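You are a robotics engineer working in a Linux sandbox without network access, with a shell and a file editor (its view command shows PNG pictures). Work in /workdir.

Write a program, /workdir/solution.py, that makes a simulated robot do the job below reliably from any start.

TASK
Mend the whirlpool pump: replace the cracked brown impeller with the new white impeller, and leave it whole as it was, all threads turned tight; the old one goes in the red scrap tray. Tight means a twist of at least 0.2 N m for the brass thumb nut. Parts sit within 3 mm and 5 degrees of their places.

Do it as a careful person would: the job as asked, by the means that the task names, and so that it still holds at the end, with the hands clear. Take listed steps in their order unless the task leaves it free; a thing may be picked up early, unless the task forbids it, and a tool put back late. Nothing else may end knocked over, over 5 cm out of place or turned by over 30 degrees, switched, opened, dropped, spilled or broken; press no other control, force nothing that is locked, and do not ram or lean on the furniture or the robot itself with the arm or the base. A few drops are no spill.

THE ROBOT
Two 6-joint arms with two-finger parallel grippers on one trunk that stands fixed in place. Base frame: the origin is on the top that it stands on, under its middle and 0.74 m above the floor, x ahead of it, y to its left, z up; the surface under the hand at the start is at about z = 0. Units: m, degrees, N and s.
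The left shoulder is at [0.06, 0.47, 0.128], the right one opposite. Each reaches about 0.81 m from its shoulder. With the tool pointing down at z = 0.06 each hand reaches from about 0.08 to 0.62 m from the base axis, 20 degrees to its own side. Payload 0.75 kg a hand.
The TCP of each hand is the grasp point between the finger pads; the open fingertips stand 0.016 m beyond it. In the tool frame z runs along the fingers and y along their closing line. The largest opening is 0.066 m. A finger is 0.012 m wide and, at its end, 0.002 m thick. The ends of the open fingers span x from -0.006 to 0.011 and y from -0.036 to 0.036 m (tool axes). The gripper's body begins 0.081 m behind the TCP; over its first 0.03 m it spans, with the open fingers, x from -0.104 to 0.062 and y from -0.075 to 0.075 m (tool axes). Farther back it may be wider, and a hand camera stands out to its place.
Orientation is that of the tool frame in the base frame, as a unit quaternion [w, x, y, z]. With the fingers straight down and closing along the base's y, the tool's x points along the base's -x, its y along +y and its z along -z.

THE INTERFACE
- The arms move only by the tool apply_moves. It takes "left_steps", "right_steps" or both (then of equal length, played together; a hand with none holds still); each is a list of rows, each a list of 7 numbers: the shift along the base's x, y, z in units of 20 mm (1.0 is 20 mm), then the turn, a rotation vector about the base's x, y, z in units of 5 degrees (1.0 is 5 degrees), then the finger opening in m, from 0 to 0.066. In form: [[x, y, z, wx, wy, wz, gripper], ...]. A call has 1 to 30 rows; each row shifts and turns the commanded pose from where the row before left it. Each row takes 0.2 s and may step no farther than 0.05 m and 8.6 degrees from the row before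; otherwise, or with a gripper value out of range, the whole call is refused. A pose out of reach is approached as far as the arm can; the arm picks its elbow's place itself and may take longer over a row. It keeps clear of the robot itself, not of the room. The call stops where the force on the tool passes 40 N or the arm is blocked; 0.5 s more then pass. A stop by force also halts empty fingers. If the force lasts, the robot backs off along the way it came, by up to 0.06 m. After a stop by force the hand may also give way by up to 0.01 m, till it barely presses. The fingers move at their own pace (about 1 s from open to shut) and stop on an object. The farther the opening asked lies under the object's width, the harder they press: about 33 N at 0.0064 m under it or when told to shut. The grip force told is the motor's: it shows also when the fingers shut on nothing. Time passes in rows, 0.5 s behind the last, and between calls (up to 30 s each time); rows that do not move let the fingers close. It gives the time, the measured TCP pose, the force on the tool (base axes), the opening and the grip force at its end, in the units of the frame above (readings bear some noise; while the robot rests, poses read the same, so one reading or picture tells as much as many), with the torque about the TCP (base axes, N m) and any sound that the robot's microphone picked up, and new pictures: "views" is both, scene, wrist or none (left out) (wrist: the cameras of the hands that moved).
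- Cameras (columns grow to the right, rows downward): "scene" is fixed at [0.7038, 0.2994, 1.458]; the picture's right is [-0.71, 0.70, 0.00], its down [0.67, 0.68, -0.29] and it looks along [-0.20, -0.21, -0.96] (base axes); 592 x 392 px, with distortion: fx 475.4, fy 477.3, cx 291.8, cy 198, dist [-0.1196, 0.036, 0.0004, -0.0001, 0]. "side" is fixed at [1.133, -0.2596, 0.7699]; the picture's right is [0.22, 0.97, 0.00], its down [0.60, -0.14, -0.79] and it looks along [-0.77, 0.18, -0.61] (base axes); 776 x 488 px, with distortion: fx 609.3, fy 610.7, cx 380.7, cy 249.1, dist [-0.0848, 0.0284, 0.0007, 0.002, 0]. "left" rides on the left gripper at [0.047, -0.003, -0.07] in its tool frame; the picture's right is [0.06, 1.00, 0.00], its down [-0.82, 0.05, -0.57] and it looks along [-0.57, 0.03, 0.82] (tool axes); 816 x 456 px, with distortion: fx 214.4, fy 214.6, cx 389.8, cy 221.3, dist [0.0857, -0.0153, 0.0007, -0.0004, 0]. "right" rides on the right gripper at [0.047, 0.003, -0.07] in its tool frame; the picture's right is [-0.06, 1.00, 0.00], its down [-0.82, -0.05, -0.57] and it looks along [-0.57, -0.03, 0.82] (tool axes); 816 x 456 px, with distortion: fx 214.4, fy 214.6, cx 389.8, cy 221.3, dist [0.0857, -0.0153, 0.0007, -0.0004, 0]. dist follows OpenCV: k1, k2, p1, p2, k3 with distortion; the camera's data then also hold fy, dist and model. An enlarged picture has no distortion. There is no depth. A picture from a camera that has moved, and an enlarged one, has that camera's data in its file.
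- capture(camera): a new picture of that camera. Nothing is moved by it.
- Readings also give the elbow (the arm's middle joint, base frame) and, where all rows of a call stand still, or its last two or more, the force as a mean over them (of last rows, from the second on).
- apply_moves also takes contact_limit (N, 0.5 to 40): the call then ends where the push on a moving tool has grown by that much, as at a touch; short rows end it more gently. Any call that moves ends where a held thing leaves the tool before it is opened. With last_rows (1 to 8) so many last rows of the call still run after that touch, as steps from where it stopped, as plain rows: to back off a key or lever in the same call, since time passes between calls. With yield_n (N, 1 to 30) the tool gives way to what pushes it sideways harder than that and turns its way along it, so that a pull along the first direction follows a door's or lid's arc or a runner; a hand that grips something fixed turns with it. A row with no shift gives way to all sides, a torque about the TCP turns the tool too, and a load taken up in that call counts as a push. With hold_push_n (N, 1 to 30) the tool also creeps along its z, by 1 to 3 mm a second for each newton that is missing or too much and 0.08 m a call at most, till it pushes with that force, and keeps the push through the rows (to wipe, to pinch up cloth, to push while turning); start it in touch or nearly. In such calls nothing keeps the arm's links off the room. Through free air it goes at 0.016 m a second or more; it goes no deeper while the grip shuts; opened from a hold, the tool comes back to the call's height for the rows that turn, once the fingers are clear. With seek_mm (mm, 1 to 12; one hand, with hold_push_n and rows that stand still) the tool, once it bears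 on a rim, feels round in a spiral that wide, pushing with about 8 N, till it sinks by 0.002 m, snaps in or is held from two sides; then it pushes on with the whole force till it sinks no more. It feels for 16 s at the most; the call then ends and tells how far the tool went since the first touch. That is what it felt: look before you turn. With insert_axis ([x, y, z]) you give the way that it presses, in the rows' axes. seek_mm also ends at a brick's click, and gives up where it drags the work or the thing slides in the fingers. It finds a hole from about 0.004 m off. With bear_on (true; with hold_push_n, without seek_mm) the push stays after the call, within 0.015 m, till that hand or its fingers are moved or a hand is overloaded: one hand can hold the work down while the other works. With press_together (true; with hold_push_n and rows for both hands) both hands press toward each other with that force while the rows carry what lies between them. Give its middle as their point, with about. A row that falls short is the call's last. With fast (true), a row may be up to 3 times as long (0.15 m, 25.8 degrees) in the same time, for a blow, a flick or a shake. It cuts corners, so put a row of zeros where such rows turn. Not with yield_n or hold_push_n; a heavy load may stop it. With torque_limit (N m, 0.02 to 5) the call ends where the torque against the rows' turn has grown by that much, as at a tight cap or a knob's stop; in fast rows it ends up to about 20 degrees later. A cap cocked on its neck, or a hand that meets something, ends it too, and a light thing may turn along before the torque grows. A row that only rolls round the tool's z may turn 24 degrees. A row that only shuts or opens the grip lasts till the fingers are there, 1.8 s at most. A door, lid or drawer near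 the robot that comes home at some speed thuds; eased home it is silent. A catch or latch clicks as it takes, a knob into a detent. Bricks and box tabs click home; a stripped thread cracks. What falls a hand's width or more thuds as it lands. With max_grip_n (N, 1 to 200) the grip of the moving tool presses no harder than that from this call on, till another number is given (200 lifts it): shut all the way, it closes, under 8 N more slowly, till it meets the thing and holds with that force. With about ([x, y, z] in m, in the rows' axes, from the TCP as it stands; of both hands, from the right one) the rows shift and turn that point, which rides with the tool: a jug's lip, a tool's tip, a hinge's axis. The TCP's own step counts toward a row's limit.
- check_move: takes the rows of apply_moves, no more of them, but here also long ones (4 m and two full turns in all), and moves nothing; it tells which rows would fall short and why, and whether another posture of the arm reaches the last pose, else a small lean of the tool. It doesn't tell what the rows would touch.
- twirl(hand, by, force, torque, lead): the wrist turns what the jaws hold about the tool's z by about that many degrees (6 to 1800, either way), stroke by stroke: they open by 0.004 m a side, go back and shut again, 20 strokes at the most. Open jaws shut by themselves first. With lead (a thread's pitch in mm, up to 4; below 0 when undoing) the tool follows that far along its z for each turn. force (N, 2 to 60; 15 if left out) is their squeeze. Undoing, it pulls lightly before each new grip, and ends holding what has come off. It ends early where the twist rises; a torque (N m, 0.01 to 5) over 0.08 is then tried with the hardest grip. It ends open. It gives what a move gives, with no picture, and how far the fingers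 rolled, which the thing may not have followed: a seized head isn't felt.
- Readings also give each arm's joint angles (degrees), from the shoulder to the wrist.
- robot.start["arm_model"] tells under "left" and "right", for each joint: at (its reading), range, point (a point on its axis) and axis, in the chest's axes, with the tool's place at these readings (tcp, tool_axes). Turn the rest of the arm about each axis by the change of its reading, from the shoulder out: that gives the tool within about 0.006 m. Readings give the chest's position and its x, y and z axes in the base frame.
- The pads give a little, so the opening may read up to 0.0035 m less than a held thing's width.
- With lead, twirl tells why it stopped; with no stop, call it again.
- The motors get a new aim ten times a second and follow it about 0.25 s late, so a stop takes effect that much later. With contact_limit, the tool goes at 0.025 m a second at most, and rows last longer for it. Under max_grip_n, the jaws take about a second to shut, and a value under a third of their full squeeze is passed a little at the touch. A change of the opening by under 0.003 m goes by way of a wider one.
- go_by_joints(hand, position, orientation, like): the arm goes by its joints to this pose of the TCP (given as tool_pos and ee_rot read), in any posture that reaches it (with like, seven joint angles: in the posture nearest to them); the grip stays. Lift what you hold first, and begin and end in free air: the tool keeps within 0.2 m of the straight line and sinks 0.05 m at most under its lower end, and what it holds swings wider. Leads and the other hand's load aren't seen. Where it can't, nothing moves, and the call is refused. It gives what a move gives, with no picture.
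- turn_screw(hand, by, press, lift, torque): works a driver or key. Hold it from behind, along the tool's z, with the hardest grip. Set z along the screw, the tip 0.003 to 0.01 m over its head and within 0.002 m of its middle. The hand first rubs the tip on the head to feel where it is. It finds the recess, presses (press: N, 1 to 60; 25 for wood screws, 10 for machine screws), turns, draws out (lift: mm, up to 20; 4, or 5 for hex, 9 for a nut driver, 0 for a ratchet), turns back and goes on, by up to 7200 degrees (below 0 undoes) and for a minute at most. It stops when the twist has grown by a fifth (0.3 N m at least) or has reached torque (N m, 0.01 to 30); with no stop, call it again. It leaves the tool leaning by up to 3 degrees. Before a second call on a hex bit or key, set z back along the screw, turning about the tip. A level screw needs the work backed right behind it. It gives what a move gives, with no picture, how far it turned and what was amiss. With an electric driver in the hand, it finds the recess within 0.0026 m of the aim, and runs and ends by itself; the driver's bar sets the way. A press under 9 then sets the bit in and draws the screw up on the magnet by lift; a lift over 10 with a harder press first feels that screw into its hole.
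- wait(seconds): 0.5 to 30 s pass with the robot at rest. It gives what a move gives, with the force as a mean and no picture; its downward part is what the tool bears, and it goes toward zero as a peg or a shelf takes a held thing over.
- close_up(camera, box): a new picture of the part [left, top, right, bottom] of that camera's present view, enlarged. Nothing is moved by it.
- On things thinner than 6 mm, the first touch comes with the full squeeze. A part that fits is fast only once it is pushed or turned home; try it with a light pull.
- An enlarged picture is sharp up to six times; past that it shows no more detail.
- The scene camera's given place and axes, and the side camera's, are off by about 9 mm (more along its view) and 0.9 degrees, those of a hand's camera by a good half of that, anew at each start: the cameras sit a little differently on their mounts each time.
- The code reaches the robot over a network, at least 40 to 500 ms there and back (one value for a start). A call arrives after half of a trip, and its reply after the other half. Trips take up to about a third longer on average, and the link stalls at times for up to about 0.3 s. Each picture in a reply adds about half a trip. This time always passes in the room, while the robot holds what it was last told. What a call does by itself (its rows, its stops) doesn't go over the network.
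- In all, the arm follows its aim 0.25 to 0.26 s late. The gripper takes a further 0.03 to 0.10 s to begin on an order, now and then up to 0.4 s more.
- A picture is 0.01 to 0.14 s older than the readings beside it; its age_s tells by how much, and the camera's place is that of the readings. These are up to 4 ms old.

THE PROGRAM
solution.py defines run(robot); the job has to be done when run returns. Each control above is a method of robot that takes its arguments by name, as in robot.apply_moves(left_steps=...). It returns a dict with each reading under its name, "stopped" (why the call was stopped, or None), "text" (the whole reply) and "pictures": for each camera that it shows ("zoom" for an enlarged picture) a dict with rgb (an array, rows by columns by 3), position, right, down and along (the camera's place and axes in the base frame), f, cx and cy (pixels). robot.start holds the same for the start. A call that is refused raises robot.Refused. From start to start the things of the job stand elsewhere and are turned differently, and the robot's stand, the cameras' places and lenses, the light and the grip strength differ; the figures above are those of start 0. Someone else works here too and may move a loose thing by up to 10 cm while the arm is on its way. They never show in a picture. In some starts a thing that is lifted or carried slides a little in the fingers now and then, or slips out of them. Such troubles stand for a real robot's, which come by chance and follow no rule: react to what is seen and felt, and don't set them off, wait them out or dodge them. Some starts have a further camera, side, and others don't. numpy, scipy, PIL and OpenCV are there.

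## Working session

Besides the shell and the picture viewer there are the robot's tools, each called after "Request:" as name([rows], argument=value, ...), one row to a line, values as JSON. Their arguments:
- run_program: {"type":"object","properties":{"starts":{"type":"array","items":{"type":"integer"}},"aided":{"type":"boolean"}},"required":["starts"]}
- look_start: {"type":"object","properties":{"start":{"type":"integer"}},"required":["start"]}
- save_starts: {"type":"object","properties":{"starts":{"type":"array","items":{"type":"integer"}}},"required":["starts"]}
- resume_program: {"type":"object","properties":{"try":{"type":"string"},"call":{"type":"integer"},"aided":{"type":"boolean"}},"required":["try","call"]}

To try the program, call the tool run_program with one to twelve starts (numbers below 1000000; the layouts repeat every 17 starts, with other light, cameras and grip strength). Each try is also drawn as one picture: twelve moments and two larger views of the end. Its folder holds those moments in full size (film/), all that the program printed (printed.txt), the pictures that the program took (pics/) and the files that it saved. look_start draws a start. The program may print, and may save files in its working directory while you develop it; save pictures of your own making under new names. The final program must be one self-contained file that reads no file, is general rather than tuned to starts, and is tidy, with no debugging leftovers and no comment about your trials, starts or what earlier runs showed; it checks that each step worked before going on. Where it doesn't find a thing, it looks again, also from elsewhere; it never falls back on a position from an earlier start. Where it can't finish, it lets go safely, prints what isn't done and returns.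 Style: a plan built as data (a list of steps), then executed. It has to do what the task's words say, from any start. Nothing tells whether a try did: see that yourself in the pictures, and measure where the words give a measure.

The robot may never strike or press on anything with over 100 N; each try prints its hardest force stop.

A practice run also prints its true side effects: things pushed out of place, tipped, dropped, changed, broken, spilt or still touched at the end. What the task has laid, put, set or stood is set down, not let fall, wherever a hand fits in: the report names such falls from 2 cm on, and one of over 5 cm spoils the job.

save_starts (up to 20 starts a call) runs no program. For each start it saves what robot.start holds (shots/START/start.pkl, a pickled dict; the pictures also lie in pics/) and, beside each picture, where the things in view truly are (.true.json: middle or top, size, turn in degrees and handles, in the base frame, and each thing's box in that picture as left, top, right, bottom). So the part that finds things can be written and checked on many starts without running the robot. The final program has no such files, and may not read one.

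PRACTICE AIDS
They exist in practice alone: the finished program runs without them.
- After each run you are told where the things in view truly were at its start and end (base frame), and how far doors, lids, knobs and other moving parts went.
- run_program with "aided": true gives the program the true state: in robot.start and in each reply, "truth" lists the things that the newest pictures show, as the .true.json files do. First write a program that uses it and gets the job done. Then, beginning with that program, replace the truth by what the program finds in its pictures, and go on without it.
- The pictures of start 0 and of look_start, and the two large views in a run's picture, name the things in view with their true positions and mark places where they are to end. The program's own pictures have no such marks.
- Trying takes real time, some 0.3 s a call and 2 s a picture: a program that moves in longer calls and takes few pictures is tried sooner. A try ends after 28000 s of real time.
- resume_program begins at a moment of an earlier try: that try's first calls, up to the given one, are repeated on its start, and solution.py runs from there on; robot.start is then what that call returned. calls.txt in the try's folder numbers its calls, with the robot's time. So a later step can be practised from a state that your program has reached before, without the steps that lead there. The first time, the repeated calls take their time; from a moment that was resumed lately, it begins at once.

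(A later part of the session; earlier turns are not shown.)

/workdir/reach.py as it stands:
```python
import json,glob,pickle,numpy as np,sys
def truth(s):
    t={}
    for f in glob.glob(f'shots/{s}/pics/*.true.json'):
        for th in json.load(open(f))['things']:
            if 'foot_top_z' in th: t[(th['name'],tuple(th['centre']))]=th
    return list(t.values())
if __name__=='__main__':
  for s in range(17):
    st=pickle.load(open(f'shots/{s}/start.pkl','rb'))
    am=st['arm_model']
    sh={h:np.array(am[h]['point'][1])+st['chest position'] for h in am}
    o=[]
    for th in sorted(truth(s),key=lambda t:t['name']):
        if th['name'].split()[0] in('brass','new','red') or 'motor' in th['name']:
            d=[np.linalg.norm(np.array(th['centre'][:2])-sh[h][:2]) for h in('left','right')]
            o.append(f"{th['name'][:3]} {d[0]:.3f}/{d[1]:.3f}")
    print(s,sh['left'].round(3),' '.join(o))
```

```bash
cd /workdir && cat src/g_job.py src/h_plan.py exp/dev.py exp/short.py
```

```text
# ---------------------------------------------------------------- handling

class Strokes:
    """The turning of a nut by a hand that swings to and fro between two yaws."""

    def __init__(self, arm, lean, first, last):
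        self.arm, self.lean, self.first, self.last = arm, lean, first, last
        self.span, self.point, self.start = abs(last - first), None, None

    def centre(self, point):
        self.arm.settle(grip_pose(point, self.first, self.lean))
        self.point, self.start = point, self.arm.aim

    def aim(self, yaw):
        if self.lean:
            return self.arm.leading(grip_pose(self.point, yaw, self.lean))
        return self.start @ upright((0, 0, 0), self.first - yaw)

    def sweep(self, start, end, pace=23.0):
        count = int(np.ceil(abs(end - start) / (8.0 if self.lean else pace)))
        return np.array([self.aim(yaw) for yaw in np.linspace(start, end, count + 1)])

    def forth(self, press=0.0, pace=23.0, torque_limit=None):
        """Grips and turns, pressing down by so much; tells whether the torque limit ended the stroke."""
        aims = shifted(self.sweep(self.first, self.last, pace), -UP * press)
        ended = self.arm.send([SHUT, *aims] if press else [SHUT, *aims[1:]], torque_limit)
        if self.arm.width < 0.018:
            raise Trouble("the fingers have no nut between them")
        if press and not ended:
            self.arm.send([self.aim(self.last)])
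        return ended

    def back(self, yaw):
        self.arm.send([STROKE_GAP, *self.sweep(yaw, self.first)[1:]])

    def draw_tight(self, free):
        """Turns on in small steps from where a stroke was ended. Gives the yaw reached and the torque gained."""
        arm = self.arm
        yaw = self.first + wrap(grip_of(arm.tool)[1] - (self.first + self.last) / 2) - self.span / 2
        arm.reset(arm.in_reach(self.aim(yaw)))
        for _ in range(10):
            if yaw < self.last - 3 or arm.torque - free > TIGHT:
                break
            yaw -= 2
            arm.send([self.aim(yaw)])
        return yaw, arm.torque - free


TIGHT = 0.36
FEELING = [(0, 0), (0, 0), (0.9, 0), (-0.9, 0), (0, 0.9), (0, -0.9), (1.8, 0), (-1.8, 0)]


class Job(Bench):
    """The steps of the repair. Each can be taken up again from wherever a trouble has left it."""

    def pick(self, part, goals):
        """Takes up a part, if possible in a grip that suits one of the goals."""
        room = self.room
        for _ in range(3):
            if part.lost:
                self.locate(part)
            grip = room.best_grip(part, goals, self.arm) or room.best_grip(part, room.spots(part), self.arm)
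            if grip is None:
                raise Trouble(f"no arm can take {part.name}")
            arm, yaw, lean = grip
            self.prepare(arm)
            planned, arm.opening = part.at, part.opening
            self.go(arm, grip_pose(part.middle + UP * part.rise, yaw, lean))
            self.see_part(arm, part, 0.03)
            if norm((part.at - planned)[:2, 3]) < 0.02:
                break
        for gap in (0.018, 0, 0):
            target = grip_pose(part.middle + UP * gap, yaw, lean)
            if norm((target - arm.tool)[:3, 3]) > 1.8 * MM:
                arm.settle(target, tries=1 if gap else 2)
                self.see_part(arm, part)
        arm.send([SHUT])
        if abs(arm.width - part.width) > 0.005:
            raise Trouble(f"the fingers did not close on {part.name}")
        mounted, part.on_pump = part.on_pump, None
        arm.load, arm.grasp = part, inverse(arm.tool) @ part.at
        if mounted is not None:
            arm.pull(0.009, 24)
            if self.see_pump(arm, part)[2, 3] < mounted[2, 3] + 0.005:
                arm.settle(target, tries=1)
                part.on_pump, part.thread = mounted, 500
                self.let_go(arm)
                raise Trouble(f"{part.name} does not come off")
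        arm.rise(part.rise - (0.015 if mounted is not None else 0))

    def let_go(self, arm):
        """Takes the load off the hand, opens it and draws it up."""
        part, arm.load = arm.load, None
        arm.send([pose(arm.leading(arm.tool)[:3, 3], arm.aim[:3, :3]), part.opening])
        arm.rise(part.rise)

    def put_down(self, part, goals):
        """Sets the held part down at the best of the goals and sees that it is there."""
        arm = self.arm
        self.see_load(arm, arm.look())
        cost, goal = self.room.best_goal(arm, part, arm.grasp, goals)
        if not np.isfinite(cost):
            raise Trouble(f"there is no room to put {part.name} down")
        self.go(arm, shifted(goal, UP * part.rise) @ inverse(arm.grasp))
        self.see_load(arm, arm.look())
        arm.follow(between(arm.as_true(arm.aim), shifted(goal, UP * 0.008) @ inverse(arm.grasp), 0.012))
        arm.note_lag()
        if not arm.press(0.033, 4, 3 * MM):
            raise Trouble(f"nothing bears {part.name}")
        self.let_go(arm)
        self.see_part(arm, part, 0.012)

    def fetch(self, part, goals):
        """Gets a part into a hand so that it can reach one of the goals; by way of the table if need be."""
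        for _ in range(5):
            arm = self.arm
            if not arm or arm.load is not part:
                self.pick(part, goals)
            elif np.isfinite(self.room.best_goal(arm, part, arm.grasp, goals)[0]):
                return
            else:
                self.put_down(part, self.room.spots(part))
        raise Trouble(f"{part.name} can't be brought where it belongs")

    def align(self, part, place, tolerance):
        """Holds the part in the hand at a pose of the pump's frame."""
        arm = self.arm
        for _ in range(4):
            arm.settle(self.room.pump @ place @ inverse(arm.grasp), tolerance)
            miss = (self.see_pump(arm, part) - place)[:3, 3]
            if norm(miss[:2]) < tolerance and abs(miss[2]) < 3 * MM:
                return

    def slip_on(self, part, tip, rest, force, tolerance):
        """Lowers a part over its studs or its shaft, from their tip to where it rests, and leaves it there."""
        room = self.room
        self.fetch(part, room.seats(part))
        arm = self.arm
        self.see_load(arm, arm.look())
        _, goal = room.best_goal(arm, part, arm.grasp, room.seats(part))
        seat = shifted(inverse(room.pump) @ goal, -UP * part.seat[2, 3])
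        hover = room.pump @ shifted(seat, UP * (tip + 0.03)) @ inverse(arm.grasp)
        if part.name == LID:
            sides = np.array([hover @ pose([0, side, 0]) for side in (-0.06, 0.06)])
            hover = sides[room.costs(arm, sides, part.width, part=part).argmin()]
        self.go(arm, hover)
        self.see_pump(arm, part, 0.03)
        if part.name == LID:
            self.go(arm, room.pump @ shifted(seat, UP * (tip + 0.03)) @ inverse(arm.grasp))
            arm.settle(room.pump @ shifted(seat, UP * (tip + 0.012)) @ inverse(arm.grasp), tries=1)
        for ahead, left in FEELING:
            yaw = grip_of(inverse(room.pump) @ arm.tool)[1]
            offset = (ahead * heading(yaw) + left * heading(yaw + 90)) * MM
            self.align(part, shifted(seat, offset + UP * (tip + 0.005)), tolerance)
            arm.press(tip - rest + 0.022, force)
            height = self.see_pump(arm, part)[2, 3]
            if height < tip - 0.003 and height > rest + 0.002:
                arm.press(height - rest + 0.005, force / 2)
                height = self.see_pump(arm, part)[2, 3]
            if height < rest + 0.004:
                part.on_pump = shifted(seat, UP * rest)
                self.let_go(arm)
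                return
            arm.rise(tip - height + 0.03)
        raise Trouble(f"{part.name} does not go on")

    def check_seat(self, part):
        """Sees that a part sits in its place on the pump."""
        seen = inverse(part.on_pump) @ self.see_pump(self.arm, part)
        if norm(seen[:3, 3]) > 2.2 * MM or tilt_of(seen) > 3.5 or abs(yaw_of(seen)) > 4:
            part.on_pump = part.on_pump @ seen
            raise Trouble(f"{part.name} does not sit right")

    def set_round(self, nut, way):
        """Sets the open fingers round a nut, ready to turn it counterclockwise (1) or clockwise (-1)."""
        arm, lean, *yaws = self.room.stance(nut, self.hold_point(nut))
        strokes = Strokes(arm, lean, *yaws[::way])
        self.prepare(arm)
        arm.opening = nut.opening
        self.go(arm, grip_pose(self.hold_point(nut) + UP * nut.rise, strokes.first, lean))
        self.see_pump(arm, nut, 0.03)
        arm.settle(grip_pose(self.hold_point(nut) + UP * 0.02, strokes.first, lean), tries=1)
        self.see_pump(arm, nut)
        arm.opening = STROKE_GAP
        strokes.centre(self.hold_point(nut))
        self.recentre(nut, strokes)
        return strokes

    def hold_point(self, nut):
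        return carry(self.room.pump @ nut.seat, UP * 0.032)

    def recentre(self, nut, strokes):
        """Measures how far a nut is screwed down, and sets the hand round it again if it has strayed."""
        arm = strokes.arm
        height = np.clip(self.see_pump(arm, nut)[2, 3], NUT_TIGHT, NUT_LOOSE + 0.003)
        nut.on_pump = shifted(nut.seat, UP * (height - NUT_TIGHT))
        miss = grip_of(arm.tool)[0] - self.hold_point(nut)
        if norm(miss[:2]) > 1.5 * MM or abs(miss[2]) > 8 * MM:
            strokes.centre(self.hold_point(nut))
        return height

    def unscrew(self, nut):
        strokes = self.set_round(nut, 1)
        for count in range(1, 80):
            strokes.forth()
            strokes.back(strokes.last)
            nut.thread -= strokes.span
            if nut.thread <= 0 or count % int(np.ceil(450 / strokes.span)) == 0:
                height = self.recentre(nut, strokes)
                if height < NUT_LOOSE - 1.5 * MM:
                    nut.thread = max(nut.thread, 360)
            if nut.thread <= 0:
                break
        self.leave(nut)

    def tighten(self, nut):
        strokes = self.set_round(nut, -1)
        arm, height, free = strokes.arm, nut.on_pump[2, 3], [0.05]
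        for count in range(1, int(4000 / strokes.span)):
            yaw, torque = strokes.last, 0.0
            if strokes.forth(3 * MM * (height > NUT_LOOSE - MM), 23 if height > NUT_TIGHT + 2 * MM else 12, 0.15):
                yaw, torque = strokes.draw_tight(np.median(free))
            else:
                free.append(arm.torque)
            strokes.back(yaw)
            if torque > 0.25 or count % int(np.ceil(450 / strokes.span)) == 0:
                height = self.recentre(nut, strokes)
            if torque > 0.25:
                break
        self.leave(nut)
        if torque <= 0.25 or height > NUT_TIGHT + 1.5 * MM:
            nut.thread = 400 + (NUT_LOOSE - height) / MM * 400
            raise Trouble(f"{nut.name} does not screw down")

    def leave(self, nut):
        self.arm.opening = nut.opening
        self.arm.rise(nut.rise)

    # ---- the steps of the plan

    def lay_aside(self, name):
        part = self.parts[name]
        if part.on_pump is not None and part.thread > 0 and part.shape is NUT:
            self.unscrew(part)
        self.fetch(part, self.room.spots(part))
        self.put_down(part, self.room.spots(part))

    def scrap(self, name):
        part, room = self.parts[name], self.room
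        self.fetch(part, room.in_tray())
        arm = self.arm
        self.go(*room.vantage([arm], room.tray[:3, 3], [(-0.05, side, 0.15) for side in (-0.11, 0.11)]))
        self.see_load(arm, arm.look())
        if not self.see_tray(arm):
            raise Trouble("the red tray is not where it was")
        self.put_down(part, room.in_tray())
        self.go(*room.vantage([arm], room.tray[:3, 3], [(-0.05, 0, 0.15)]))
        self.see_part(arm, part, 0.015)
        if not self.see_tray(arm) or norm((part.at - room.tray)[:2, 3]) > 0.04 or tilt_of(part.at) > 12:
            raise Trouble(f"{name} does not lie in the tray")

    def fit_impeller(self, name):
        part = self.parts[name]
        self.slip_on(part, SHAFT_TIP, part.seat[2, 3], 20, 0.7 * MM)
        self.check_seat(part)

    def fit_cover(self, name):
        part = self.parts[name]
        self.slip_on(part, STUD_TIP, 0.0, 12, 0.7 * MM)
        self.check_seat(part)

    def screw_on(self, name):
        nut = self.parts[name]
        if nut.on_pump is not None and nut.thread > 0:
            self.unscrew(nut)
        if nut.on_pump is None:
            self.slip_on(nut, STUD_TIP, NUT_LOOSE, 8, 0.45 * MM)
        self.tighten(nut)

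    # ---- after a trouble

    def recover(self):
        """Frees the hand from whatever it touches, and finds the pump again if that is lost."""
        arm = self.arm
        if arm:
            if not arm.load:
                arm.send([min(max(arm.width + 0.015, 0.045), OPEN)])
            arm.rise(0.045)
        if self.room.pump is not None and not self.pump_measured:
            self.overlook()

    def give_up(self):
        """Sets down what is still held, and takes the hands away."""
        if self.arm and self.arm.load:
            self.put_down(self.arm.load, self.room.spots(self.arm.load))
        self.withdraw()


# ---------------------------------------------------------------- the plan

PLAN = [
    ("find the things on the table", Job.survey),
    ("look the pump over", Job.overlook),
    ("map the table", Job.survey),
    *[(f"unscrew {nut} and lay it aside", Job.lay_aside, nut) for nut in NUTS],
    ("lift the cover off and lay it aside", Job.lay_aside, LID),
    ("pull the brown impeller off and put it in the red tray", Job.scrap, OLD),
    ("push the white impeller onto the shaft", Job.fit_impeller, NEW),
    ("put the cover back", Job.fit_cover, LID),
    *[(f"screw {nut} on tight", Job.screw_on, nut) for nut in NUTS],
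    ("take the hands away", Job.withdraw),
]
ATTEMPTS = 6


def attempt(job, action, *arguments):
    """Takes one action; tells whether it worked, and prints why if it didn't."""
    try:
        action(job, *arguments)
    except (Trouble, job.robot.Refused) as trouble:
        print(f"  {trouble}")
        return False
    return True


def run(robot):
    job = Job(robot)
    for number, (title, action, *arguments) in enumerate(PLAN):
        print(title)
        for _ in range(ATTEMPTS):
            if attempt(job, action, *arguments):
                break
            attempt(job, Job.recover)
        else:
            attempt(job, Job.give_up)
            print("Not done:", "; ".join(step[0] for step in PLAN[number:]))
            return
    print("The pump is mended.")


# ---- development logging (not part of the final program)
import pickle,time
np.set_printoptions(precision=4,suppress=True,linewidth=200)
REC=[];LOG=[];NOW={'t':0,'n':0,'depth':0}
def mm(v): return ' '.join(f'{x*1000:.1f}' for x in v)
def ps(at): return f"[{mm(at[:3,3])}] y{yaw_of(at):.1f} ax({np.degrees(np.arcsin(at[0,2])):.1f},{np.degrees(np.arcsin(at[1,2])):.1f})"+(' DOWN' if at[2,2]<0 else '')
def say(*a): LOG.append(f"{NOW['n']:4d} {NOW['t']:6.1f} "+' '*NOW['depth']+' '.join(map(str,a)))
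class Proxy:
    def __init__(s,robot): s.r=robot;s.start=robot.start;s.Refused=robot.Refused
    def __getattr__(s,k):
        f=getattr(s.r,k)
        def g(**kw):
            NOW['n']+=1;r=f(**kw);NOW['t']=r.get('time_s',NOW['t'])
            for p in (r.get('pictures') or {}).values(): p['call']=NOW['n']
            if k=='capture' and r.get('truth'):
                say('TRUTH',' | '.join(f"{t['name'].split()[-1][:4]} {mm(t['centre']).replace('.0','')} y{t['yaw']:.0f} t{t['tilt']:.0f}" for t in r['truth'] if 'yaw' in t and 'tilt' in t and not any(w in t['name'] for w in('leaflet','green'))))
            return r
        return g
_vi=View.__init__
def vi(s,p): _vi(s,p);s.call=p.get('call')
View.__init__=vi
_note=Arm.note
def note(a,r):
    _note(a,r);a.fresh=True
Arm.note=note
_send=Arm.send
def send(a,moves,torque_limit=None):
    try: return _send(a,moves,torque_limit)
    finally:
        r=a.reply;_,y,l=grip_of(a.tool);h=[x for x in r['text'].split('\n') if 'heard' in x]
        say(f">{a.side[0]} {len(moves)} p[{mm(a.read[:3,3])}] y{y:.0f} l{l:.0f} lag[{mm((a.read-a.aim)[:3,3])}] {turn_vector(a.read@inverse(a.aim)).round(1)} w{a.width*1000:.1f} F{r[a.side+'_force']} Tz{a.torque}",(r['stopped'] or '')[:90],*h)
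Arm.send=send
def plain(shape): return [('L',b.profile,b.place,b.facets,b.arc) if isinstance(b,Lathe) else ('R',b.ends,b.count,b.sign) for b in shape]
def tag(shape): return 'nut' if shape is NUT else 'imp' if shape is IMPELLER else 'cov' if shape is COVER else f'pump{len(shape)}'
_fit=Arm.fit
def fit(a,views,shape,guess,slack):
    at,share=_fit(a,views,shape,guess,slack)
    REC.append(dict(n=NOW['n'],tag=tag(shape),views=[(v.call,cv2.imencode('.png',v.hidden)[1]) for v in views],shape=plain(shape),camera=a.camera,guess=guess,slack=slack,at=at,share=share,tool=a.tool,width=a.width))
    say(f"#{len(REC)-1} {tag(shape)} {share:.2f} {ps(at)}");return at,share
Arm.fit=fit
_sp=search_pattern
def search_pattern(view,camera,pattern,*a):
    r=_sp(view,camera,pattern,*a);say('pattern',pattern[0][1],len(pattern),f'{r[0]:.2f}',ps(r[1]));return r
def show(x):
    if isinstance(x,Part): return x.name[4:]
    if isinstance(x,Arm): return x.side
    if isinstance(x,np.ndarray): return ps(x) if x.shape==(4,4) else ''
    if isinstance(x,(float,np.floating)): return f'{x:.4g}'
    if isinstance(x,(list,tuple)): return '('+' '.join(show(y) for y in x[:5])+')'
    return str(x) if isinstance(x,(int,str,bool)) else ''
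def spy(cls,name,enter=True,result=False):
    f=getattr(cls,name)
    def g(s,*a,**k):
        if enter: say(name.upper(),*[show(x) for x in a if not isinstance(x,(list,tuple))]);NOW['depth']+=1
        try: r=f(s,*a,**k)
        except Trouble as e:
            if not hasattr(e,'said'): e.said=1;say('!!TROUBLE',e);print(f"   (call {NOW['n']}, t {NOW['t']})")
            raise
        finally: NOW['depth']-=enter
        if result and r is not None: say('=',name,show(r))
        return r
    setattr(cls,name,g)
for n in 'survey overlook lay_aside scrap fit_impeller fit_cover screw_on withdraw pick put_down slip_on align check_seat set_round unscrew tighten recover give_up locate let_go'.split():
    if hasattr(Job,n): spy(Job,n)
for n in ('see_pump',): spy(Job,n,False,True)
for n in ('stance','best_grip'): spy(Room,n,False,True)
spy(Strokes,'draw_tight',True,True);spy(Arm,'calibrate',False,True)
_lv=Arm.level
def lv(a,at):
    r=_lv(a,at);say('twist',turn_vector(a.twist).round(1));return r
Arm.level=lv
_run=run
def run(robot):
    t=time.time()
    try: _run(Proxy(robot))
    finally:
        open('log.txt','w').write('\n'.join(LOG)+'\n');pickle.dump(REC,open('rec.pkl','wb'));print('sim',NOW['t'],'real',round(time.time()-t),'cpu',round(time.process_time()))

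PLAN=PLAN[:4]
```

```bash
cd /workdir && cat ov.py sc.py t9.py fake.py; ls runs runs/017_start13 runs/017_start13/pics | head -120
```

```text
# overlays of recorded fits: python3 ov.py RUN idx idx ...  (idx or idx.z for the zoom)
from vt2 import *
from vt import *
def unplain(p): return [Lathe(*b[1:]) if b[0]=='L' else Ridge(*(b[1]/MM),b[2],b[3]) for b in p]
def rundir(run): return glob.glob(f'/workdir/runs/{run}*')[0]
def views_of(run,r):
    vs=[]
    for call,h in r['views']:
        v=View(loadpic(glob.glob(f'{rundir(run)}/pics/{call:03d}_*.png')[0]));v.hidden=cv2.imdecode(h,0);vs.append(v)
    return vs
if __name__=='__main__':
    run=sys.argv[1];R=pickle.load(open(rundir(run)+'/rec.pkl','rb'));ims=[]
    for a in sys.argv[2:]:
        r=R[int(a.split('.')[0])];v=views_of(run,r)[-1 if '.' in a else 0]
        im=draw(v,unplain(r['shape']),inverse(r['camera'])@r['at']);im=cv2.resize(im,(816,456));cv2.putText(im,f"{a} {r['tag']} {r['share']:.2f}",(5,22),0,.7,(255,255,0),2);ims.append(im)
    save(ims,2 if len(ims)>1 else 1)
from vt import *
exec(open('/workdir/reach.py').read().split("if __name__")[0])
def scenes():
    seen=set()
    for d in sorted(glob.glob('runs/011_start*')+[d for d in glob.glob('runs/*_start*') if int(d[5:8])>=17]):
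        s=int(d.split('start')[1]);f=[f for f in sorted(glob.glob(d+'/pics/*_scene.png')) if '000_' not in f]
        if f and s not in seen: seen.add(s);yield s,View(loadpic(f[0]))
def thing(s,n): return [t for t in truth(s%17) if n in t['name']]
from sc import *
import time
ims=[]
for s,v in scenes():
    t=time.time();o=[];img=v.rgb.copy();off=0
    for n,pat,z,pitch,yaws in(('motor',PUMP_COLOURS,DECK,.015,[0]),('white',IMPELLER_COLOURS,0,.01,[0]),('red scrap',TRAY_COLOURS,0,.02,np.arange(0,180,20)),('leaflet',LEAFLET_COLOURS,0,.03,np.arange(0,360,15))):
        f=[search_pattern(v,v.pose,pat,np.array([.25,0,z]),.6,pitch,yaws)]*2
        T=thing(s,n);at=f[0][1]
        e=(at[:2,3]-T[0]['centre'][:2]) if T else np.zeros(2)
        if n=='motor': off=e
        o.append(f"{n[:3]} {f[0][0]:.2f} {((e-(off if n!='motor' else 0))*1000).round().astype(int)}"+(f" {wrap((yaw_of(at)-T[0]['yaw'])*(2 if 'red' in n else 1))/(2 if 'red' in n else 1):.0f}" if T and len(yaws)>1 else ''))
        for P,_,w in pat:
            for p in v.project(carry(inverse(v.pose)@at,P*MM)): cv2.circle(img,tuple(p.round().astype(int)),1,(0,255,0) if w else (255,0,255),-1)
    print(s,' | '.join(o),round(time.time()-t,1))
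# offline stand-in for the robot: perfect vision, crude contacts; checks logic, row limits and planning
from vt2 import *
import vt,time,sys,io,contextlib
exec(open('/workdir/reach.py').read().split("if __name__")[0])
G=vt.__dict__
from vt import *
class Refused(Exception): pass
class Fake:
    Refused=Refused
    def __init__(s,n,seed=0,move=False):
        s.start=pickle.load(open(f'shots/{n}/start.pkl','rb'));s.n=n;s.t=0;s.rng=np.random.default_rng(seed)
        T=truth(n);g=lambda k:[t for t in T if k in t['name']]
        U=lambda t,z:upright([*t['centre'][:2],z],t['yaw'])
        s.pump=U(g('motor')[0],DECK);s.leaf=U(g('leaflet')[0],0);w=g('white')[0];s.white=U(w,w['centre'][2]-.016)
        s.scene=View(loadpic(sorted(glob.glob(f'runs/011_start{n+17}/pics/00[2-9]_scene.png'))[0] if n<12 else f'shots/{n}/pics/000_scene.png'))
        s.tray=U(g('red')[0],0) if g('red') else SP(s.scene,s.scene.pose,TRAY_COLOURS,np.array([.25,0,0]),.6,.02,np.arange(0,180,20))[1]
        s.parts=pump_parts()
        for p in s.parts.values(): p.at=s.pump@p.seat if p.on_pump is not None else s.white
        s.cmd={h:toolpose(s.start,h) for h in('left','right')};s.w={h:.066 for h in s.cmd};s.held={h:None for h in s.cmd};s.act=dict(s.cmd);s.tq=0;s.calls=0;s.pics=0;s.note=[]
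    def stud(s,p):
        return p.shape is NUT and min(norm((s.pump@k-p.at)[:2,3]) for k in STUDS)<.003 and .13<p.at[2,3]<DECK+.0211
    def reply(s,h,stopped=None,text=''):
        r={'time_s':s.t,'stopped':stopped,'text':text}
        for k in s.cmd:
            x,y,z,w=Rotation.from_matrix(s.act[k][:3,:3]).as_quat()
            r.update({k+'_tool_pos':s.act[k][:3,3].tolist(),k+'_ee_rot':[w,x,y,z],k+'_width':s.w[k],k+'_joint angles':[0]*7,k+'_force':[0,0,(s.act[k][2,3]-s.cmd[k][2,3])*2000],k+'_wrist_torque':[0,0,s.tq]})
        return r
    def apply_moves(s,left_steps=None,right_steps=None,torque_limit=None):
        h='left' if left_steps else 'right';rows=left_steps or right_steps;assert 1<=len(rows)<=30;s.calls+=1;s.t+=.9;arm=[a for a in s.job.arms if a.side==h][0]
        for r in rows:
            d,w=np.array(r[:3])*.02,np.array(r[3:6])*5;c=s.cmd[h];s.t+=.2
            assert norm(d)<=.05 and 0<=r[6]<=.066 and (norm(w)<=8.6 or(norm(w)<=24 and norm(d)<1e-6 and norm(np.cross(w,c[:3,2]))<1e-3)),r
            s.cmd[h]=c=pose(c[:3,3]+d,turn(w)@c[:3,:3]);s.act[h]=c.copy()
            if np.isinf(arm.strain(c)): s.note.append(f'strain@{s.t:.0f}{h[0]}{np.round([*grip_of(c)[0],*grip_of(c)[1:]],2).tolist()}') if not s.note or not s.note[-1].startswith('strain') else 0
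            g=s.job.room.clearance(arm,c,r[6],None,False) if 0 else 0
            if r[6]>.03:
                s.w[h]=r[6];s.held[h]=None;s.tq=0
            elif not s.held[h]:
                s.t+=.6;p=min(s.parts.values(),key=lambda p:norm(p.middle-grip_of(c)[0]))
                if norm(p.middle-grip_of(c)[0])<.012: s.held[h]=[p,inverse(c)@p.at];s.w[h]=p.width
                else: s.w[h]=0
            if s.held[h]:
                p,g=s.held[h];at=c@g
                if s.stud(p):
                    dy=wrap(yaw_of(at)-yaw_of(p.at));z=p.at[2,3]-DECK
                    if z<NUT_LOOSE-1e-5 or (abs(dy)>1 and z<NUT_LOOSE+1e-5):
                        z=min(z+dy/360*MM*.96,NUT_LOOSE);p.at=upright([*p.at[:2,3],DECK+max(z,NUT_TIGHT)],yaw_of(at))
                        if z<NUT_TIGHT:
                            s.tq+=.2
                            if torque_limit: s.tq=0;return s.reply(h,'the torque grew')
                        continue
                r_=norm((at-s.pump)[:2,3]);low=0 if r_>.1 else DECK+(NUT_LOOSE if p.shape is NUT else p.seat[2,3])
                up=max(0,low-at[2,3]);s.act[h]=shifted(c,UP*up);p.at=s.act[h]@g
        return s.reply(h)
    def go_by_joints(s,hand,position,orientation,like):
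        w,x,y,z=orientation;n=pose(position,Rotation.from_quat([x,y,z,w]).as_matrix());assert norm(turn_vector(n@inverse(s.cmd[hand])))<3,turn_vector(n@inverse(s.cmd[hand]))
        s.cmd[hand]=s.act[hand]=n;return s.reply(hand)
    def capture(s,camera):
        s.pics+=1;return {'pictures':{'scene':loadpic(sorted(glob.glob(f'runs/011_start{s.n+17}/pics/00[2-9]_scene.png'))[0] if s.n<12 else f'shots/{s.n}/pics/000_scene.png')}}
SP=G['search_pattern']
def sp(view,camera,pattern,middle,*a):
    return 1.0,(F.leaf if pattern is LEAFLET_COLOURS else F.tray if pattern is TRAY_COLOURS else F.parts[NEW].at if pattern is IMPELLER_COLOURS else upright(F.pump[:3,3])).copy()
def fit(arm,views,shape,guess,slack):
    if shape is NUT or shape is IMPELLER or shape is COVER:
        p=min([p for p in F.parts.values() if p.shape is shape],key=lambda p:norm((p.at-guess)[:3,3]))
        if norm((p.at-guess)[:3,3])>.03: return guess,.1
        per=p.period or .01;d=yaw_of(inverse(p.at)@guess)
        return p.at@upright((0,0,0),round(d/per)*per),.8
    return F.pump.copy(),.8
def look(arm,point=None,radius=0): F.pics+=1+(point is not None);F.t+=.6;return [None]
def cal(arm): arm.calibrated=True;return 1
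G['search_pattern']=sp;Arm.fit=fit;Arm.find=lambda arm,v,shape,gs,span,sl:fit(arm,v,shape,gs[len(gs)//2],sl);Arm.look=look;Arm.mask=lambda*a:None;Arm.calibrate=cal
init=Job.__init__
def ji(self,robot): init(self,robot);robot.job=self
Job.__init__=ji
def spy(cls,name,fmt):
    f=getattr(cls,name)
    def g(self,*a,**k):
        r=f(self,*a,**k);m=fmt(self,a,r)
        if m: F.note.append(m)
        return r
    setattr(cls,name,g)
spy(Room,'stance',lambda s,a,r:f"T{r[0].side[0]}{r[1]:.0f}/{r[3]-r[2]:.0f}")
spy(Room,'best_grip',lambda s,a,r:f"G{a[0].name[4:7]}:{r[0].side[0]}{r[2]:.0f},{wrap(r[1]-bearing(a[0].middle-r[0].shoulder)):.0f}" if r else 'Gnone')
spy(Job,'put_down',lambda s,a,r:f"P({a[0].at[0,3]:.2f},{a[0].at[1,3]:.2f})")
def rt(s,a,r):
    g=s.clearance(a[0],shifted(np.array(r),-.012*UP),a[0].opening,laden=a[0].load is not None).min()
    return f'gap{g*1000:.0f}' if g<.005 and s.floor==0 else ''
spy(Room,'route',rt)
if __name__=='__main__':
  for n in map(int,sys.argv[1:]) if sys.argv[1:] else range(17):
    F=Fake(n);t=time.time();out=io.StringIO()
    try:
        with contextlib.redirect_stdout(out): G['run'](F)
    finally: print(n,f'{F.t:.0f}s calls {F.calls} pics {F.pics} cpu {time.time()-t:.0f}',' '.join(F.note),[l for l in out.getvalue().split('\n') if l.startswith(('  ','Not'))][:8],flush=True)
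runs:
002_start0
003_start0
004_start0
005_start0
006_start0
007_start0
008_start0
009_start0
010_start0
011_start17
011_start18
011_start19
011_start20
011_start21
011_start22
011_start23
011_start24
011_start25
011_start26
011_start27
011_start28
012_start0
013_start0
014_start0
015_start0
016_start0
017_start12
017_start13
017_start14
017_start15

runs/017_start13:
calls.txt
film
film.png
log.txt
pics
printed.txt
rec.pkl
solution.py

runs/017_start13/pics:
000_left.json
000_left.png
000_right.json
000_right.png
000_scene.json
000_scene.png
000_side.json
000_side.png
006_scene.json
006_scene.png
009_left.json
009_left.png
010_left.json
010_left.png
011_zoom.json
011_zoom.png
014_scene.json
014_scene.png
021_right.json
021_right.png
022_zoom.json
022_zoom.png
026_right.json
026_right.png
029_right.json
029_right.png
030_zoom.json
030_zoom.png
033_right.json
033_right.png
034_zoom.json
034_zoom.png
036_right.json
036_right.png
043_right.json
043_right.png
044_zoom.json
044_zoom.png
045_right.json
045_right.png
054_left.json
054_left.png
055_left.json
055_left.png
056_zoom.json
056_zoom.png
060_right.json
060_right.png
063_right.json
063_right.png
064_zoom.json
064_zoom.png
067_right.json
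067_right.png
068_zoom.json
068_zoom.png
069_right.json
069_right.png
076_right.json
076_right.png
077_zoom.json
077_zoom.png
078_right.json
078_right.png
085_left.json
085_left.png
086_left.json
086_left.png
087_zoom.json
087_zoom.png
091_right.json
091_right.png
094_right.json
094_right.png
095_zoom.json
095_zoom.png
098_right.json
```

```bash
cd /workdir && cat vt.py vt2.py reach.py | head -120; head -30 runs/017_start13/calls.txt | cut -c1-200; head -80 runs/017_start12/log.txt | cut -c1-220; cat runs/017_start13/pics/010_left.json
```

```text
# offline helpers
import pickle,glob,json,sys
exec(open('/workdir/src/a_geom.py').read()); exec(open('/workdir/src/b_fit.py').read())
np.set_printoptions(precision=3,suppress=True,linewidth=200)
def draw(view,shape,at,screens=(),scale=1,img=None):
    rows=outline(shape,inverse(at)[:3,3])
    px,nm,seen=trace(view,rows,at)
    if img is None:
        img=view.rgb.copy(); img[view.hidden>0]=img[view.hidden>0]//2+np.array([0,0,90],np.uint8)
        img=cv2.resize(img,None,fx=scale,fy=scale,interpolation=cv2.INTER_CUBIC)
    if seen.sum()<1: return img
    g,w=match_edges(view,px[seen],nm[seen],rows[seen,9],1.0)
    for p,gg,ww in zip(px[seen],g,w):
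        c=(0,255,0) if (ww>0.17 and abs(gg)<1) else (255,0,255)
        cv2.circle(img,tuple((((p+0.5)*scale-0.5)*16).round().astype(int)),16,c,-1,cv2.LINE_AA,4)
    return img
def save(imgs,cols=2,out='/workdir/pics/a.png',scale=1):
    h=max(i.shape[0] for i in imgs);w=max(i.shape[1] for i in imgs);rows=(len(imgs)+cols-1)//cols
    M=np.zeros((h*rows,w*cols,3),np.uint8)
    for k,i in enumerate(imgs):
        if i.ndim==2: i=np.dstack([i]*3)
        M[k//cols*h:k//cols*h+i.shape[0],k%cols*w:k%cols*w+i.shape[1]]=i
    if scale!=1: M=cv2.resize(M,None,fx=scale,fy=scale,interpolation=cv2.INTER_AREA)
    cv2.imwrite(out,M[...,::-1])
def pic(r): return list(r['pics'].values())[0]
from PIL import Image
def loadpic(path):
    d=json.load(open(path.replace('.png','.json')));d['rgb']=np.array(Image.open(path).convert('RGB'));return d
def toolpose(r,h):
    q=r[h+'_ee_rot'];return pose(r[h+'_tool_pos'],Rotation.from_quat([q[1],q[2],q[3],q[0]]).as_matrix())
def bundle(groups,P,free,reaches=(6,4,3,2,1.5,1,1),psig=3.0):
    """groups: dicts(items=[(view,fn)],at,slack[,guess]); returns P"""
    P=dict(P);P00=dict(P);ng=len(groups);nf=len(free)
    for g in groups: g.setdefault('guess',g['at']);g['st']=g.get('st',None)
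    for reach in reaches:
        H=np.zeros((6*ng+nf,)*2);b=np.zeros(6*ng+nf);tot=[]
        for k,g in enumerate(groups):
            at=g['at'];eye=inverse(at)[:3,3];idx=list(range(6*k,6*k+6))+list(range(6*ng,6*ng+nf));sc=[]
            piv=np.mean([x.middle for x in g['items'][0][1](P)],0)
            for v,fn in g['items']:
                rows=outline(fn(P),eye);px,nm,seen=trace(v,rows,at)
                if seen.sum()<5: continue
                px,nm=px[seen],nm[seen];gap,w=match_edges(v,px,nm,rows[seen,9],reach)
                J=[np.sum((v.project(carry(nudge(at,0.01*e,piv),rows[seen,:3]))-px)*nm,1)/0.01 for e in np.eye(6)]
                for f in free:
                    r2=np.vstack([x.edges(eye) for x in fn({**P,f:P[f]+0.001})])
                    J.append(np.sum((v.project(carry(at,r2[seen,:3]))-px)*nm,1)/0.001 if len(r2)==len(rows) else np.zeros(len(px)))
                J=np.column_stack(J);W=0.15*w/reach**2/(1+(gap/reach)**2)**2
                H[np.ix_(idx,idx)]+=J.T@(W[:,None]*J);b[idx]+=J.T@(W*gap)
                sc.append(np.minimum(w/.35,1)*np.exp(-.5*(gap/reach)**2))
            g['share']=np.concatenate(sc).mean() if sc else 0;g['piv']=piv
            d=inverse(g['guess'])@at;st=np.r_[(carry(d,piv)-piv)/MM,turn_vector(d)];g['st']=st
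            s=np.array(g['slack'],float)**-2;i6=idx[:6];H[i6,i6]+=s;b[i6]-=s*st
        for j,f in enumerate(free): H[6*ng+j,6*ng+j]+=psig**-2;b[6*ng+j]-=(P[f]-P00[f])*psig**-2
        x=np.linalg.solve(H,b)
        for k,g in enumerate(groups): g['at']=nudge(g['at'],x[6*k:6*k+6],g['piv'])
        for j,f in enumerate(free): P[f]+=x[6*ng+j]
    sd=np.sqrt(np.diag(np.linalg.inv(H)))[6*ng:]
    print(' '.join(f'{f}={P[f]:.2f}({s:.2f})' for f,s in zip(free,sd)))
    return P
def loadsrc(*names):
    for n in names: exec(open(f'/workdir/src/{n}.py').read(),globals())
loadsrc('c_shapes','d_arm')
def unview(d):
    v=View(dict(rgb=cv2.imdecode(d['rgb'],1),f=d['focal'][0],fy=d['focal'][1],cx=d['centre'][0],cy=d['centre'][1],dist=d['dist'],right=d['pose'][:3,0],down=d['pose'][:3,1],along=d['pose'][:3,2],position=d['pose'][:3,3]))
    v.hidden=cv2.imdecode(d['hidden'],0);return v
def loadrec(run): return pickle.load(open(glob.glob(f'/workdir/runs/{run}*/rec.pkl')[0],'rb'))
def camof(r): return pose(r['read'][:3,3],r['twist']@r['read'][:3,:3])@r['mount']
from vt import *
loadsrc('e_room','f_eyes','g_job','h_plan')
import json,glob,pickle,numpy as np,sys
def truth(s):
    t={}
    for f in glob.glob(f'shots/{s}/pics/*.true.json'):
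        for th in json.load(open(f))['things']:
            if 'foot_top_z' in th: t[(th['name'],tuple(th['centre']))]=th
    return list(t.values())
if __name__=='__main__':
  for s in range(17):
    st=pickle.load(open(f'shots/{s}/start.pkl','rb'))
    am=st['arm_model']
    sh={h:np.array(am[h]['point'][1])+st['chest position'] for h in am}
    o=[]
    for th in sorted(truth(s),key=lambda t:t['name']):
        if th['name'].split()[0] in('brass','new','red') or 'motor' in th['name']:
            d=[np.linalg.norm(np.array(th['centre'][:2])-sh[h][:2]) for h in('left','right')]
            o.append(f"{th['name'][:3]} {d[0]:.3f}/{d[1]:.3f}")
    print(s,sh['left'].round(3),' '.join(o))
1 5.7 s apply_moves
2 6.9 s apply_moves
3 12.6 s apply_moves
4 12.7 s capture
5 20.1 s apply_moves
6 20.2 s capture
7 21.6 s capture
8 21.8 s close_up
9 32.8 s apply_moves
10 32.9 s capture
11 38.5 s apply_moves
12 39.5 s apply_moves
13 41.1 s apply_moves
14 45.6 s apply_moves
15 45.8 s capture
16 46.9 s close_up
17 54.7 s apply_moves
18 56.1 s apply_moves
19 56.2 s capture
20 60.4 s apply_moves
21 60.5 s capture
22 60.6 s close_up
23 63.4 s apply_moves
24 65.3 s apply_moves
25 65.4 s capture
26 65.6 s close_up
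27 66.8 s capture
28 73.6 s apply_moves
29 77.5 s apply_moves
30 81.3 s apply_moves
   0    0.0 WITHDRAW
   1    5.8  >l 15 p[299.0 471.9 334.4] y-0 l15 lag[0.7 1.9 2.6] [-0.8  0.4 -0.1] w66.2 F[4.9, 0.1, 6.1] Tz0.06 
   2    7.0  >l 2 p[299.0 472.0 334.4] y-0 l15 lag[0.7 2.0 2.6] [-0.8  0.4 -0.1] w66.2 F[4.4, -1.4, 3.2] Tz0.02 
   3   12.2  >r 14 p[299.4 -470.9 337.3] y0 l14 lag[1.5 -0.9 5.5] [0.7 0.5 0.3] w66.0 F[5.5, 0.7, 7.7] Tz-0.07 
   4   12.2 TRUTH moto 176 -8 81 y-76 t0 | cove 175 -8 167 y-76 t0 | impe 241 181 16 y150 t0 | nut 251 11 160 y-76 t0 | nut 132 57 160 y-76 t0 | nut 168 -85 160 y-76 t0 | impe 176 -8 155 y-76 t0 | tray 217 -238 15 y-82 t
   4   12.2 pattern dark 4 0.91 [190.0 -22.5 135.0] y0.0 ax(0.0,0.0)
   4   12.2 pattern paper 2 0.93 [445.0 345.0 0.0] y-90.0 ax(0.0,0.0)
   4   12.2 pattern red 3 0.96 [226.2 -252.5 0.0] y97.5 ax(0.0,0.0)
   4   12.2 pattern pale 2 1.00 [254.1 165.6 0.0] y0.0 ax(0.0,0.0)
   5   19.5 >r 20 p[171.6 -81.9 321.4] y74 l9 lag[-1.3 -0.6 -0.5] [-0.3  1.   0.3] w66.0 F[-4.6, -12.9, -11.2] Tz-0.05 
   6   19.5 TRUTH moto 176 -8 81 y-76 t0 | cove 175 -8 167 y-76 t0 | impe 241 181 16 y150 t0 | nut 251 11 160 y-76 t0 | nut 132 57 160 y-76 t0 | nut 168 -85 160 y-76 t0 | impe 176 -8 155 y-76 t0 | tray 217 -238 15 y-82 t
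   6   19.5 pattern dark 4 0.81 [165.6 -28.1 135.0] y0.0 ax(0.0,0.0)
   6   19.5 #0 pump2 0.78 [167.3 -24.5 133.5] y0.3 ax(3.1,2.8)
   7   19.5 TRUTH moto 176 -8 81 y-76 t0 | cove 175 -8 167 y-76 t0 | impe 241 181 16 y150 t0 | nut 251 11 160 y-76 t0 | nut 132 57 160 y-76 t0 | nut 168 -85 160 y-76 t0 | impe 176 -8 155 y-76 t0 | tray 217 -238 15 y-82 t
   8   19.5 #1 pump10 0.87 [167.0 -24.4 133.7] y-75.8 ax(3.1,2.3)
   8   19.5 #2 pump12 0.84 [167.1 -24.5 133.6] y-75.8 ax(3.1,2.4)
   8   19.5 twist [-2.3 -3.2  0. ]
   8   19.5 WITHDRAW
   9   31.2  >r 16 p[299.9 -470.6 337.2] y1 l15 lag[2.0 -0.6 5.4] [0.7 0.1 0.5] w66.0 F[7.8, 0.6, 6.3] Tz-0.04 
  10   31.2 TRUTH moto 176 -8 81 y-76 t0 | cove 175 -8 167 y-76 t0 | impe 241 181 16 y150 t0 | nut 251 11 160 y-76 t0 | nut 132 57 160 y-76 t0 | nut 168 -85 160 y-76 t0 | impe 176 -8 155 y-76 t0 | tray 217 -238 15 y-82 t
  10   31.2 pattern dark 4 0.91 [190.0 -22.5 135.0] y0.0 ax(0.0,0.0)
  10   31.2 pattern paper 2 0.93 [437.5 356.2 0.0] y-88.1 ax(0.0,0.0)
  10   31.2 pattern red 3 0.96 [211.7 -246.7 0.0] y98.3 ax(0.0,0.0)
  10   31.2 pattern pale 2 1.00 [241.3 170.9 0.0] y0.0 ax(0.0,0.0)
  10   31.2 UNSCREW first nut
  10   31.2  SET_ROUND first nut 1
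  10   31.2   = stance (left 0 -227.6 92.39)
  11   39.7   >l 24 p[377.7 66.5 117.0] y-4 l-0 lag[-2.4 3.9 0.0] [-0.2  0.1 -0.2] w44.9 F[-10.7, 13.9, -2.4] Tz-0.01 
  12   39.7   TRUTH moto 176 -8 81 y-76 t0 | cove 175 -8 167 y-76 t0 | impe 241 181 16 y150 t0 | nut 251 11 160 y-76 t0 | nut 132 57 160 y-76 t0 | nut 168 -85 160 y-76 t0 | impe 176 -8 155 y-76 t0 | tray 217 -238 15 y-82
  13   39.7   = calibrate 0.9137
  15   51.2   >l 39 p[251.3 3.4 227.8] y-227 l1 lag[-1.4 0.8 -1.5] [1.9 0.  0.2] w44.9 F[4.4, -8.1, 6.3] Tz0.0 
  16   51.2   TRUTH moto 176 -8 81 y-76 t0 | cove 175 -8 167 y-76 t0 | impe 241 181 16 y150 t0 | nut 251 11 160 y-76 t0 | nut 132 57 160 y-76 t0 | nut 168 -85 160 y-76 t0 | impe 176 -8 155 y-76 t0 | tray 217 -238 15 y-82
  16   51.2   #3 pump12 0.85 [171.8 -10.8 137.9] y-80.1 ax(-1.5,2.3)
  16   51.2   #4 pump12 0.85 [171.8 -10.8 137.9] y-80.1 ax(-1.5,2.3)
  16   51.2   #5 nut 0.92 [248.5 2.8 146.2] y9.9 ax(-1.1,1.9)
  16   51.2   #6 pump11 0.78 [171.7 -10.7 137.9] y-79.9 ax(-1.6,2.4)
  16   51.2   twist [-0.6  2.8  0. ]
  16   51.2   = see_pump [0.5 78.1 6.7] y89.8 ax(0.6,0.4)
  17   55.5   >l 5 p[246.3 7.2 210.2] y-228 l-1 lag[-1.1 1.3 4.1] [ 1.4 -0.4  0.2] w44.9 F[1.4, -1.9, 4.3] Tz0.04 
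  18   55.5   TRUTH moto 176 -8 81 y-76 t0 | cove 175 -8 167 y-76 t0 | impe 241 181 16 y150 t0 | nut 251 11 160 y-76 t0 | nut 132 57 160 y-76 t0 | nut 168 -85 160 y-76 t0 | impe 176 -8 155 y-76 t0 | tray 217 -238 15 y-82
  19   55.5   #7 pump12 0.78 [170.1 -7.4 140.0] y-80.4 ax(-0.2,-0.2)
  19   55.5   #8 nut 0.74 [247.0 5.6 146.8] y9.6 ax(0.1,-0.7)
  19   55.5   #9 pump11 0.72 [170.1 -7.4 140.0] y-80.3 ax(-0.4,-0.2)
  19   55.5   twist [-1.   2.8  0. ]
  19   55.5   = see_pump [0.1 78.0 6.3] y89.9 ax(0.5,0.4)
  20   58.7   >l 5 p[248.2 6.0 185.6] y-228 l0 lag[0.6 1.9 4.2] [ 1.6 -0.4  0.1] w37.8 F[0.3, -2.0, 5.0] Tz0.01 
  21   60.5   >l 5 p[246.7 5.5 184.9] y-228 l-0 lag[0.7 2.0 3.5] [ 1.5 -0.6 -0.1] w37.8 F[1.4, -0.2, 4.3] Tz-0.02 
  22   60.5   TRUTH moto 176 -8 81 y-76 t0 | cove 175 -8 167 y-76 t0 | impe 241 181 16 y150 t0 | nut 251 11 160 y-76 t0 | nut 132 57 160 y-76 t0 | nut 168 -85 160 y-76 t0 | impe 176 -8 155 y-76 t0 | tray 217 -238 15 y-82
  23   60.5   #10 pump12 0.74 [169.2 -8.0 140.5] y-80.7 ax(0.0,-0.0)
  23   60.5   #11 nut 0.77 [245.9 4.7 146.7] y9.4 ax(0.7,-0.4)
  23   60.5   #12 pump11 0.65 [169.1 -8.1 140.4] y-80.7 ax(0.3,-0.0)
  23   60.5   twist [-0.7  2.7  0. ]
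  23   60.5   = see_pump [-0.3 77.8 6.7] y90.1 ax(0.4,0.3)
  24   65.8  >l 15 p[246.5 5.7 183.9] y-268 l-1 lag[0.5 2.2 2.5] [ 0.8 -1.  -0.3] w25.0 F[-4.7, 11.3, 0.5] Tz0.02 
  25   69.6  >l 15 p[245.8 6.2 180.0] y-227 l0 lag[-0.2 2.7 -1.4] [ 2.  -0.1  0.7] w38.0 F[1.5, -3.4, 3.6] Tz0.03 
  26   73.4  >l 15 p[246.2 5.8 180.6] y-268 l-1 lag[0.2 2.3 -0.8] [ 1.  -0.7 -0.3] w25.4 F[-4.9, 10.9, 0.3] Tz-0.06 
  27   77.2  >l 15 p[245.6 6.2 180.5] y-227 l0 lag[-0.4 2.7 -0.9] [1.9 0.  0.9] w37.9 F[1.4, -4.3, 3.5] Tz0.04 
  28   77.2  TRUTH moto 176 -8 81 y-76 t0 | cove 175 -8 167 y-76 t0 | impe 241 181 16 y150 t0 | nut 251 12 162 y-155 t0 | nut 132 57 160 y-76 t0 | nut 168 -85 160 y-76 t0 | impe 176 -8 155 y-76 t0 | tray 217 -238 15 y-82
  29   77.2  #13 pump12 0.72 [169.5 -8.0 140.1] y-80.3 ax(-0.4,-0.2)
  29   77.2  #14 nut 0.74 [246.0 5.0 147.9] y9.7 ax(0.5,-0.3)
  29   77.2  #15 pump11 0.63 [169.5 -8.1 139.9] y-80.4 ax(0.3,-0.1)
  29   77.2  twist [-0.5  2.5  0. ]
  29   77.2  = see_pump [-0.2 77.5 8.4] y90.2 ax(0.3,0.2)
  30   80.6  >l 5 p[245.6 4.8 184.7] y-227 l-0 lag[-0.3 1.9 3.7] [ 1.2 -0.4  0.2] w37.9 F[-0.3, -0.2, 4.4] Tz0.03 
  31   82.4  >l 5 p[247.0 5.1 185.4] y-228 l0 lag[0.1 2.2 4.7] [ 1.3 -0.5 -0. ] w37.9 F[1.3, -1.5, 5.1] Tz-0.01 
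  32   86.4  >l 15 p[246.7 5.2 184.5] y-268 l-0 lag[-0.2 2.3 3.8] [ 0.8 -0.7 -0.7] w24.9 F[-4.9, 12.7, -0.1] Tz-0.03 
  33   90.1  >l 15 p[246.7 4.7 180.3] y-227 l1 lag[-0.2 1.8 -0.4] [1.9 0.2 0.7] w38.2 F[0.6, -1.7, 2.3] Tz0.0 
  34   94.3  >l 15 p[246.6 4.4 180.6] y-268 l-0 lag[-0.3 1.5 -0.1] [ 1.2 -0.8 -0.6] w25.1 F[-5.5, 13.2, -0.2] Tz-0.03 
  35   98.3  >l 15 p[247.1 5.1 180.2] y-227 l1 lag[0.2 2.2 -0.5] [1.9 0.2 0.5] w38.3 F[2.1, -3.7, 3.4] Tz0.01 
  36   98.3  TRUTH moto 176 -8 81 y-76 t0 | cove 175 -8 167 y-76 t0 | impe 241 181 16 y150 t0 | nut 251 12 164 y131 t0 | nut 132 57 160 y-76 t0 | nut 168 -85 160 y-76 t0 | impe 176 -8 155 y-76 t0 | tray 217 -238 15 y-82 
  37   98.3  #16 pump12 0.71 [169.5 -7.7 139.5] y-80.3 ax(-0.8,-0.0)
  37   98.3  #17 nut 0.70 [246.2 5.5 150.1] y9.7 ax(0.0,-1.0)
  37   98.3  #18 pump11 0.64 [169.5 -7.7 139.4] y-80.4 ax(-0.4,0.0)
  37   98.3  twist [-0.9  2.7  0. ]
  37   98.3  = see_pump [-0.2 77.9 10.2] y90.1 ax(1.1,0.3)
  38  103.5  >l 15 p[246.5 4.4 178.9] y-268 l-0 lag[-0.4 1.5 -1.8] [ 1.1 -0.8 -0.6] w22.9 F[-3.2, 7.9, -0.4] Tz-0.01 
  39  107.3  >l 15 p[245.8 5.8 179.9] y-227 l1 lag[-1.1 2.9 -0.8] [2.1 0.1 0.6] w38.1 F[-0.5, 2.8, 0.9] Tz0.02 
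  40  111.1  >l 15 p[246.3 6.0 179.7] y-268 l0 lag[-0.6 3.1 -1.0] [ 1.5 -0.8 -0.6] w23.4 F[-5.2, 13.8, 0.2] Tz0.02 
  41  114.9  >l 15 p[247.6 4.9 179.6] y-227 l1 lag[0.7 2.0 -1.1] [ 1.9 -0.1  0.5] w38.6 F[1.6, 0.8, 0.8] Tz0.02 
  42  114.9  TRUTH moto 176 -7 81 y-76 t0 | cove 175 -8 167 y-76 t0 | impe 241 181 16 y150 t0 | nut 251 12 165 y56 t0 | nut 132 57 160 y-76 t0 | nut 168 -85 160 y-76 t0 | impe 176 -7 155 y-76 t0 | tray 217 -238 15 y-82 t
{"position": [0.1371, 0.1402, 0.3846], "right": [0.9561, 0.2919, -0.0259], "down": [0.225, -0.6749, 0.7027], "along": [0.1877, -0.6778, -0.7109], "f": 214.4, "cx": 389.8, "cy": 221.3, "fy": 214.6, "dist": [0.0857, -0.0153, 0.0007, -0.0004, 0], "model": "radial", "age_s": 0.044}
```

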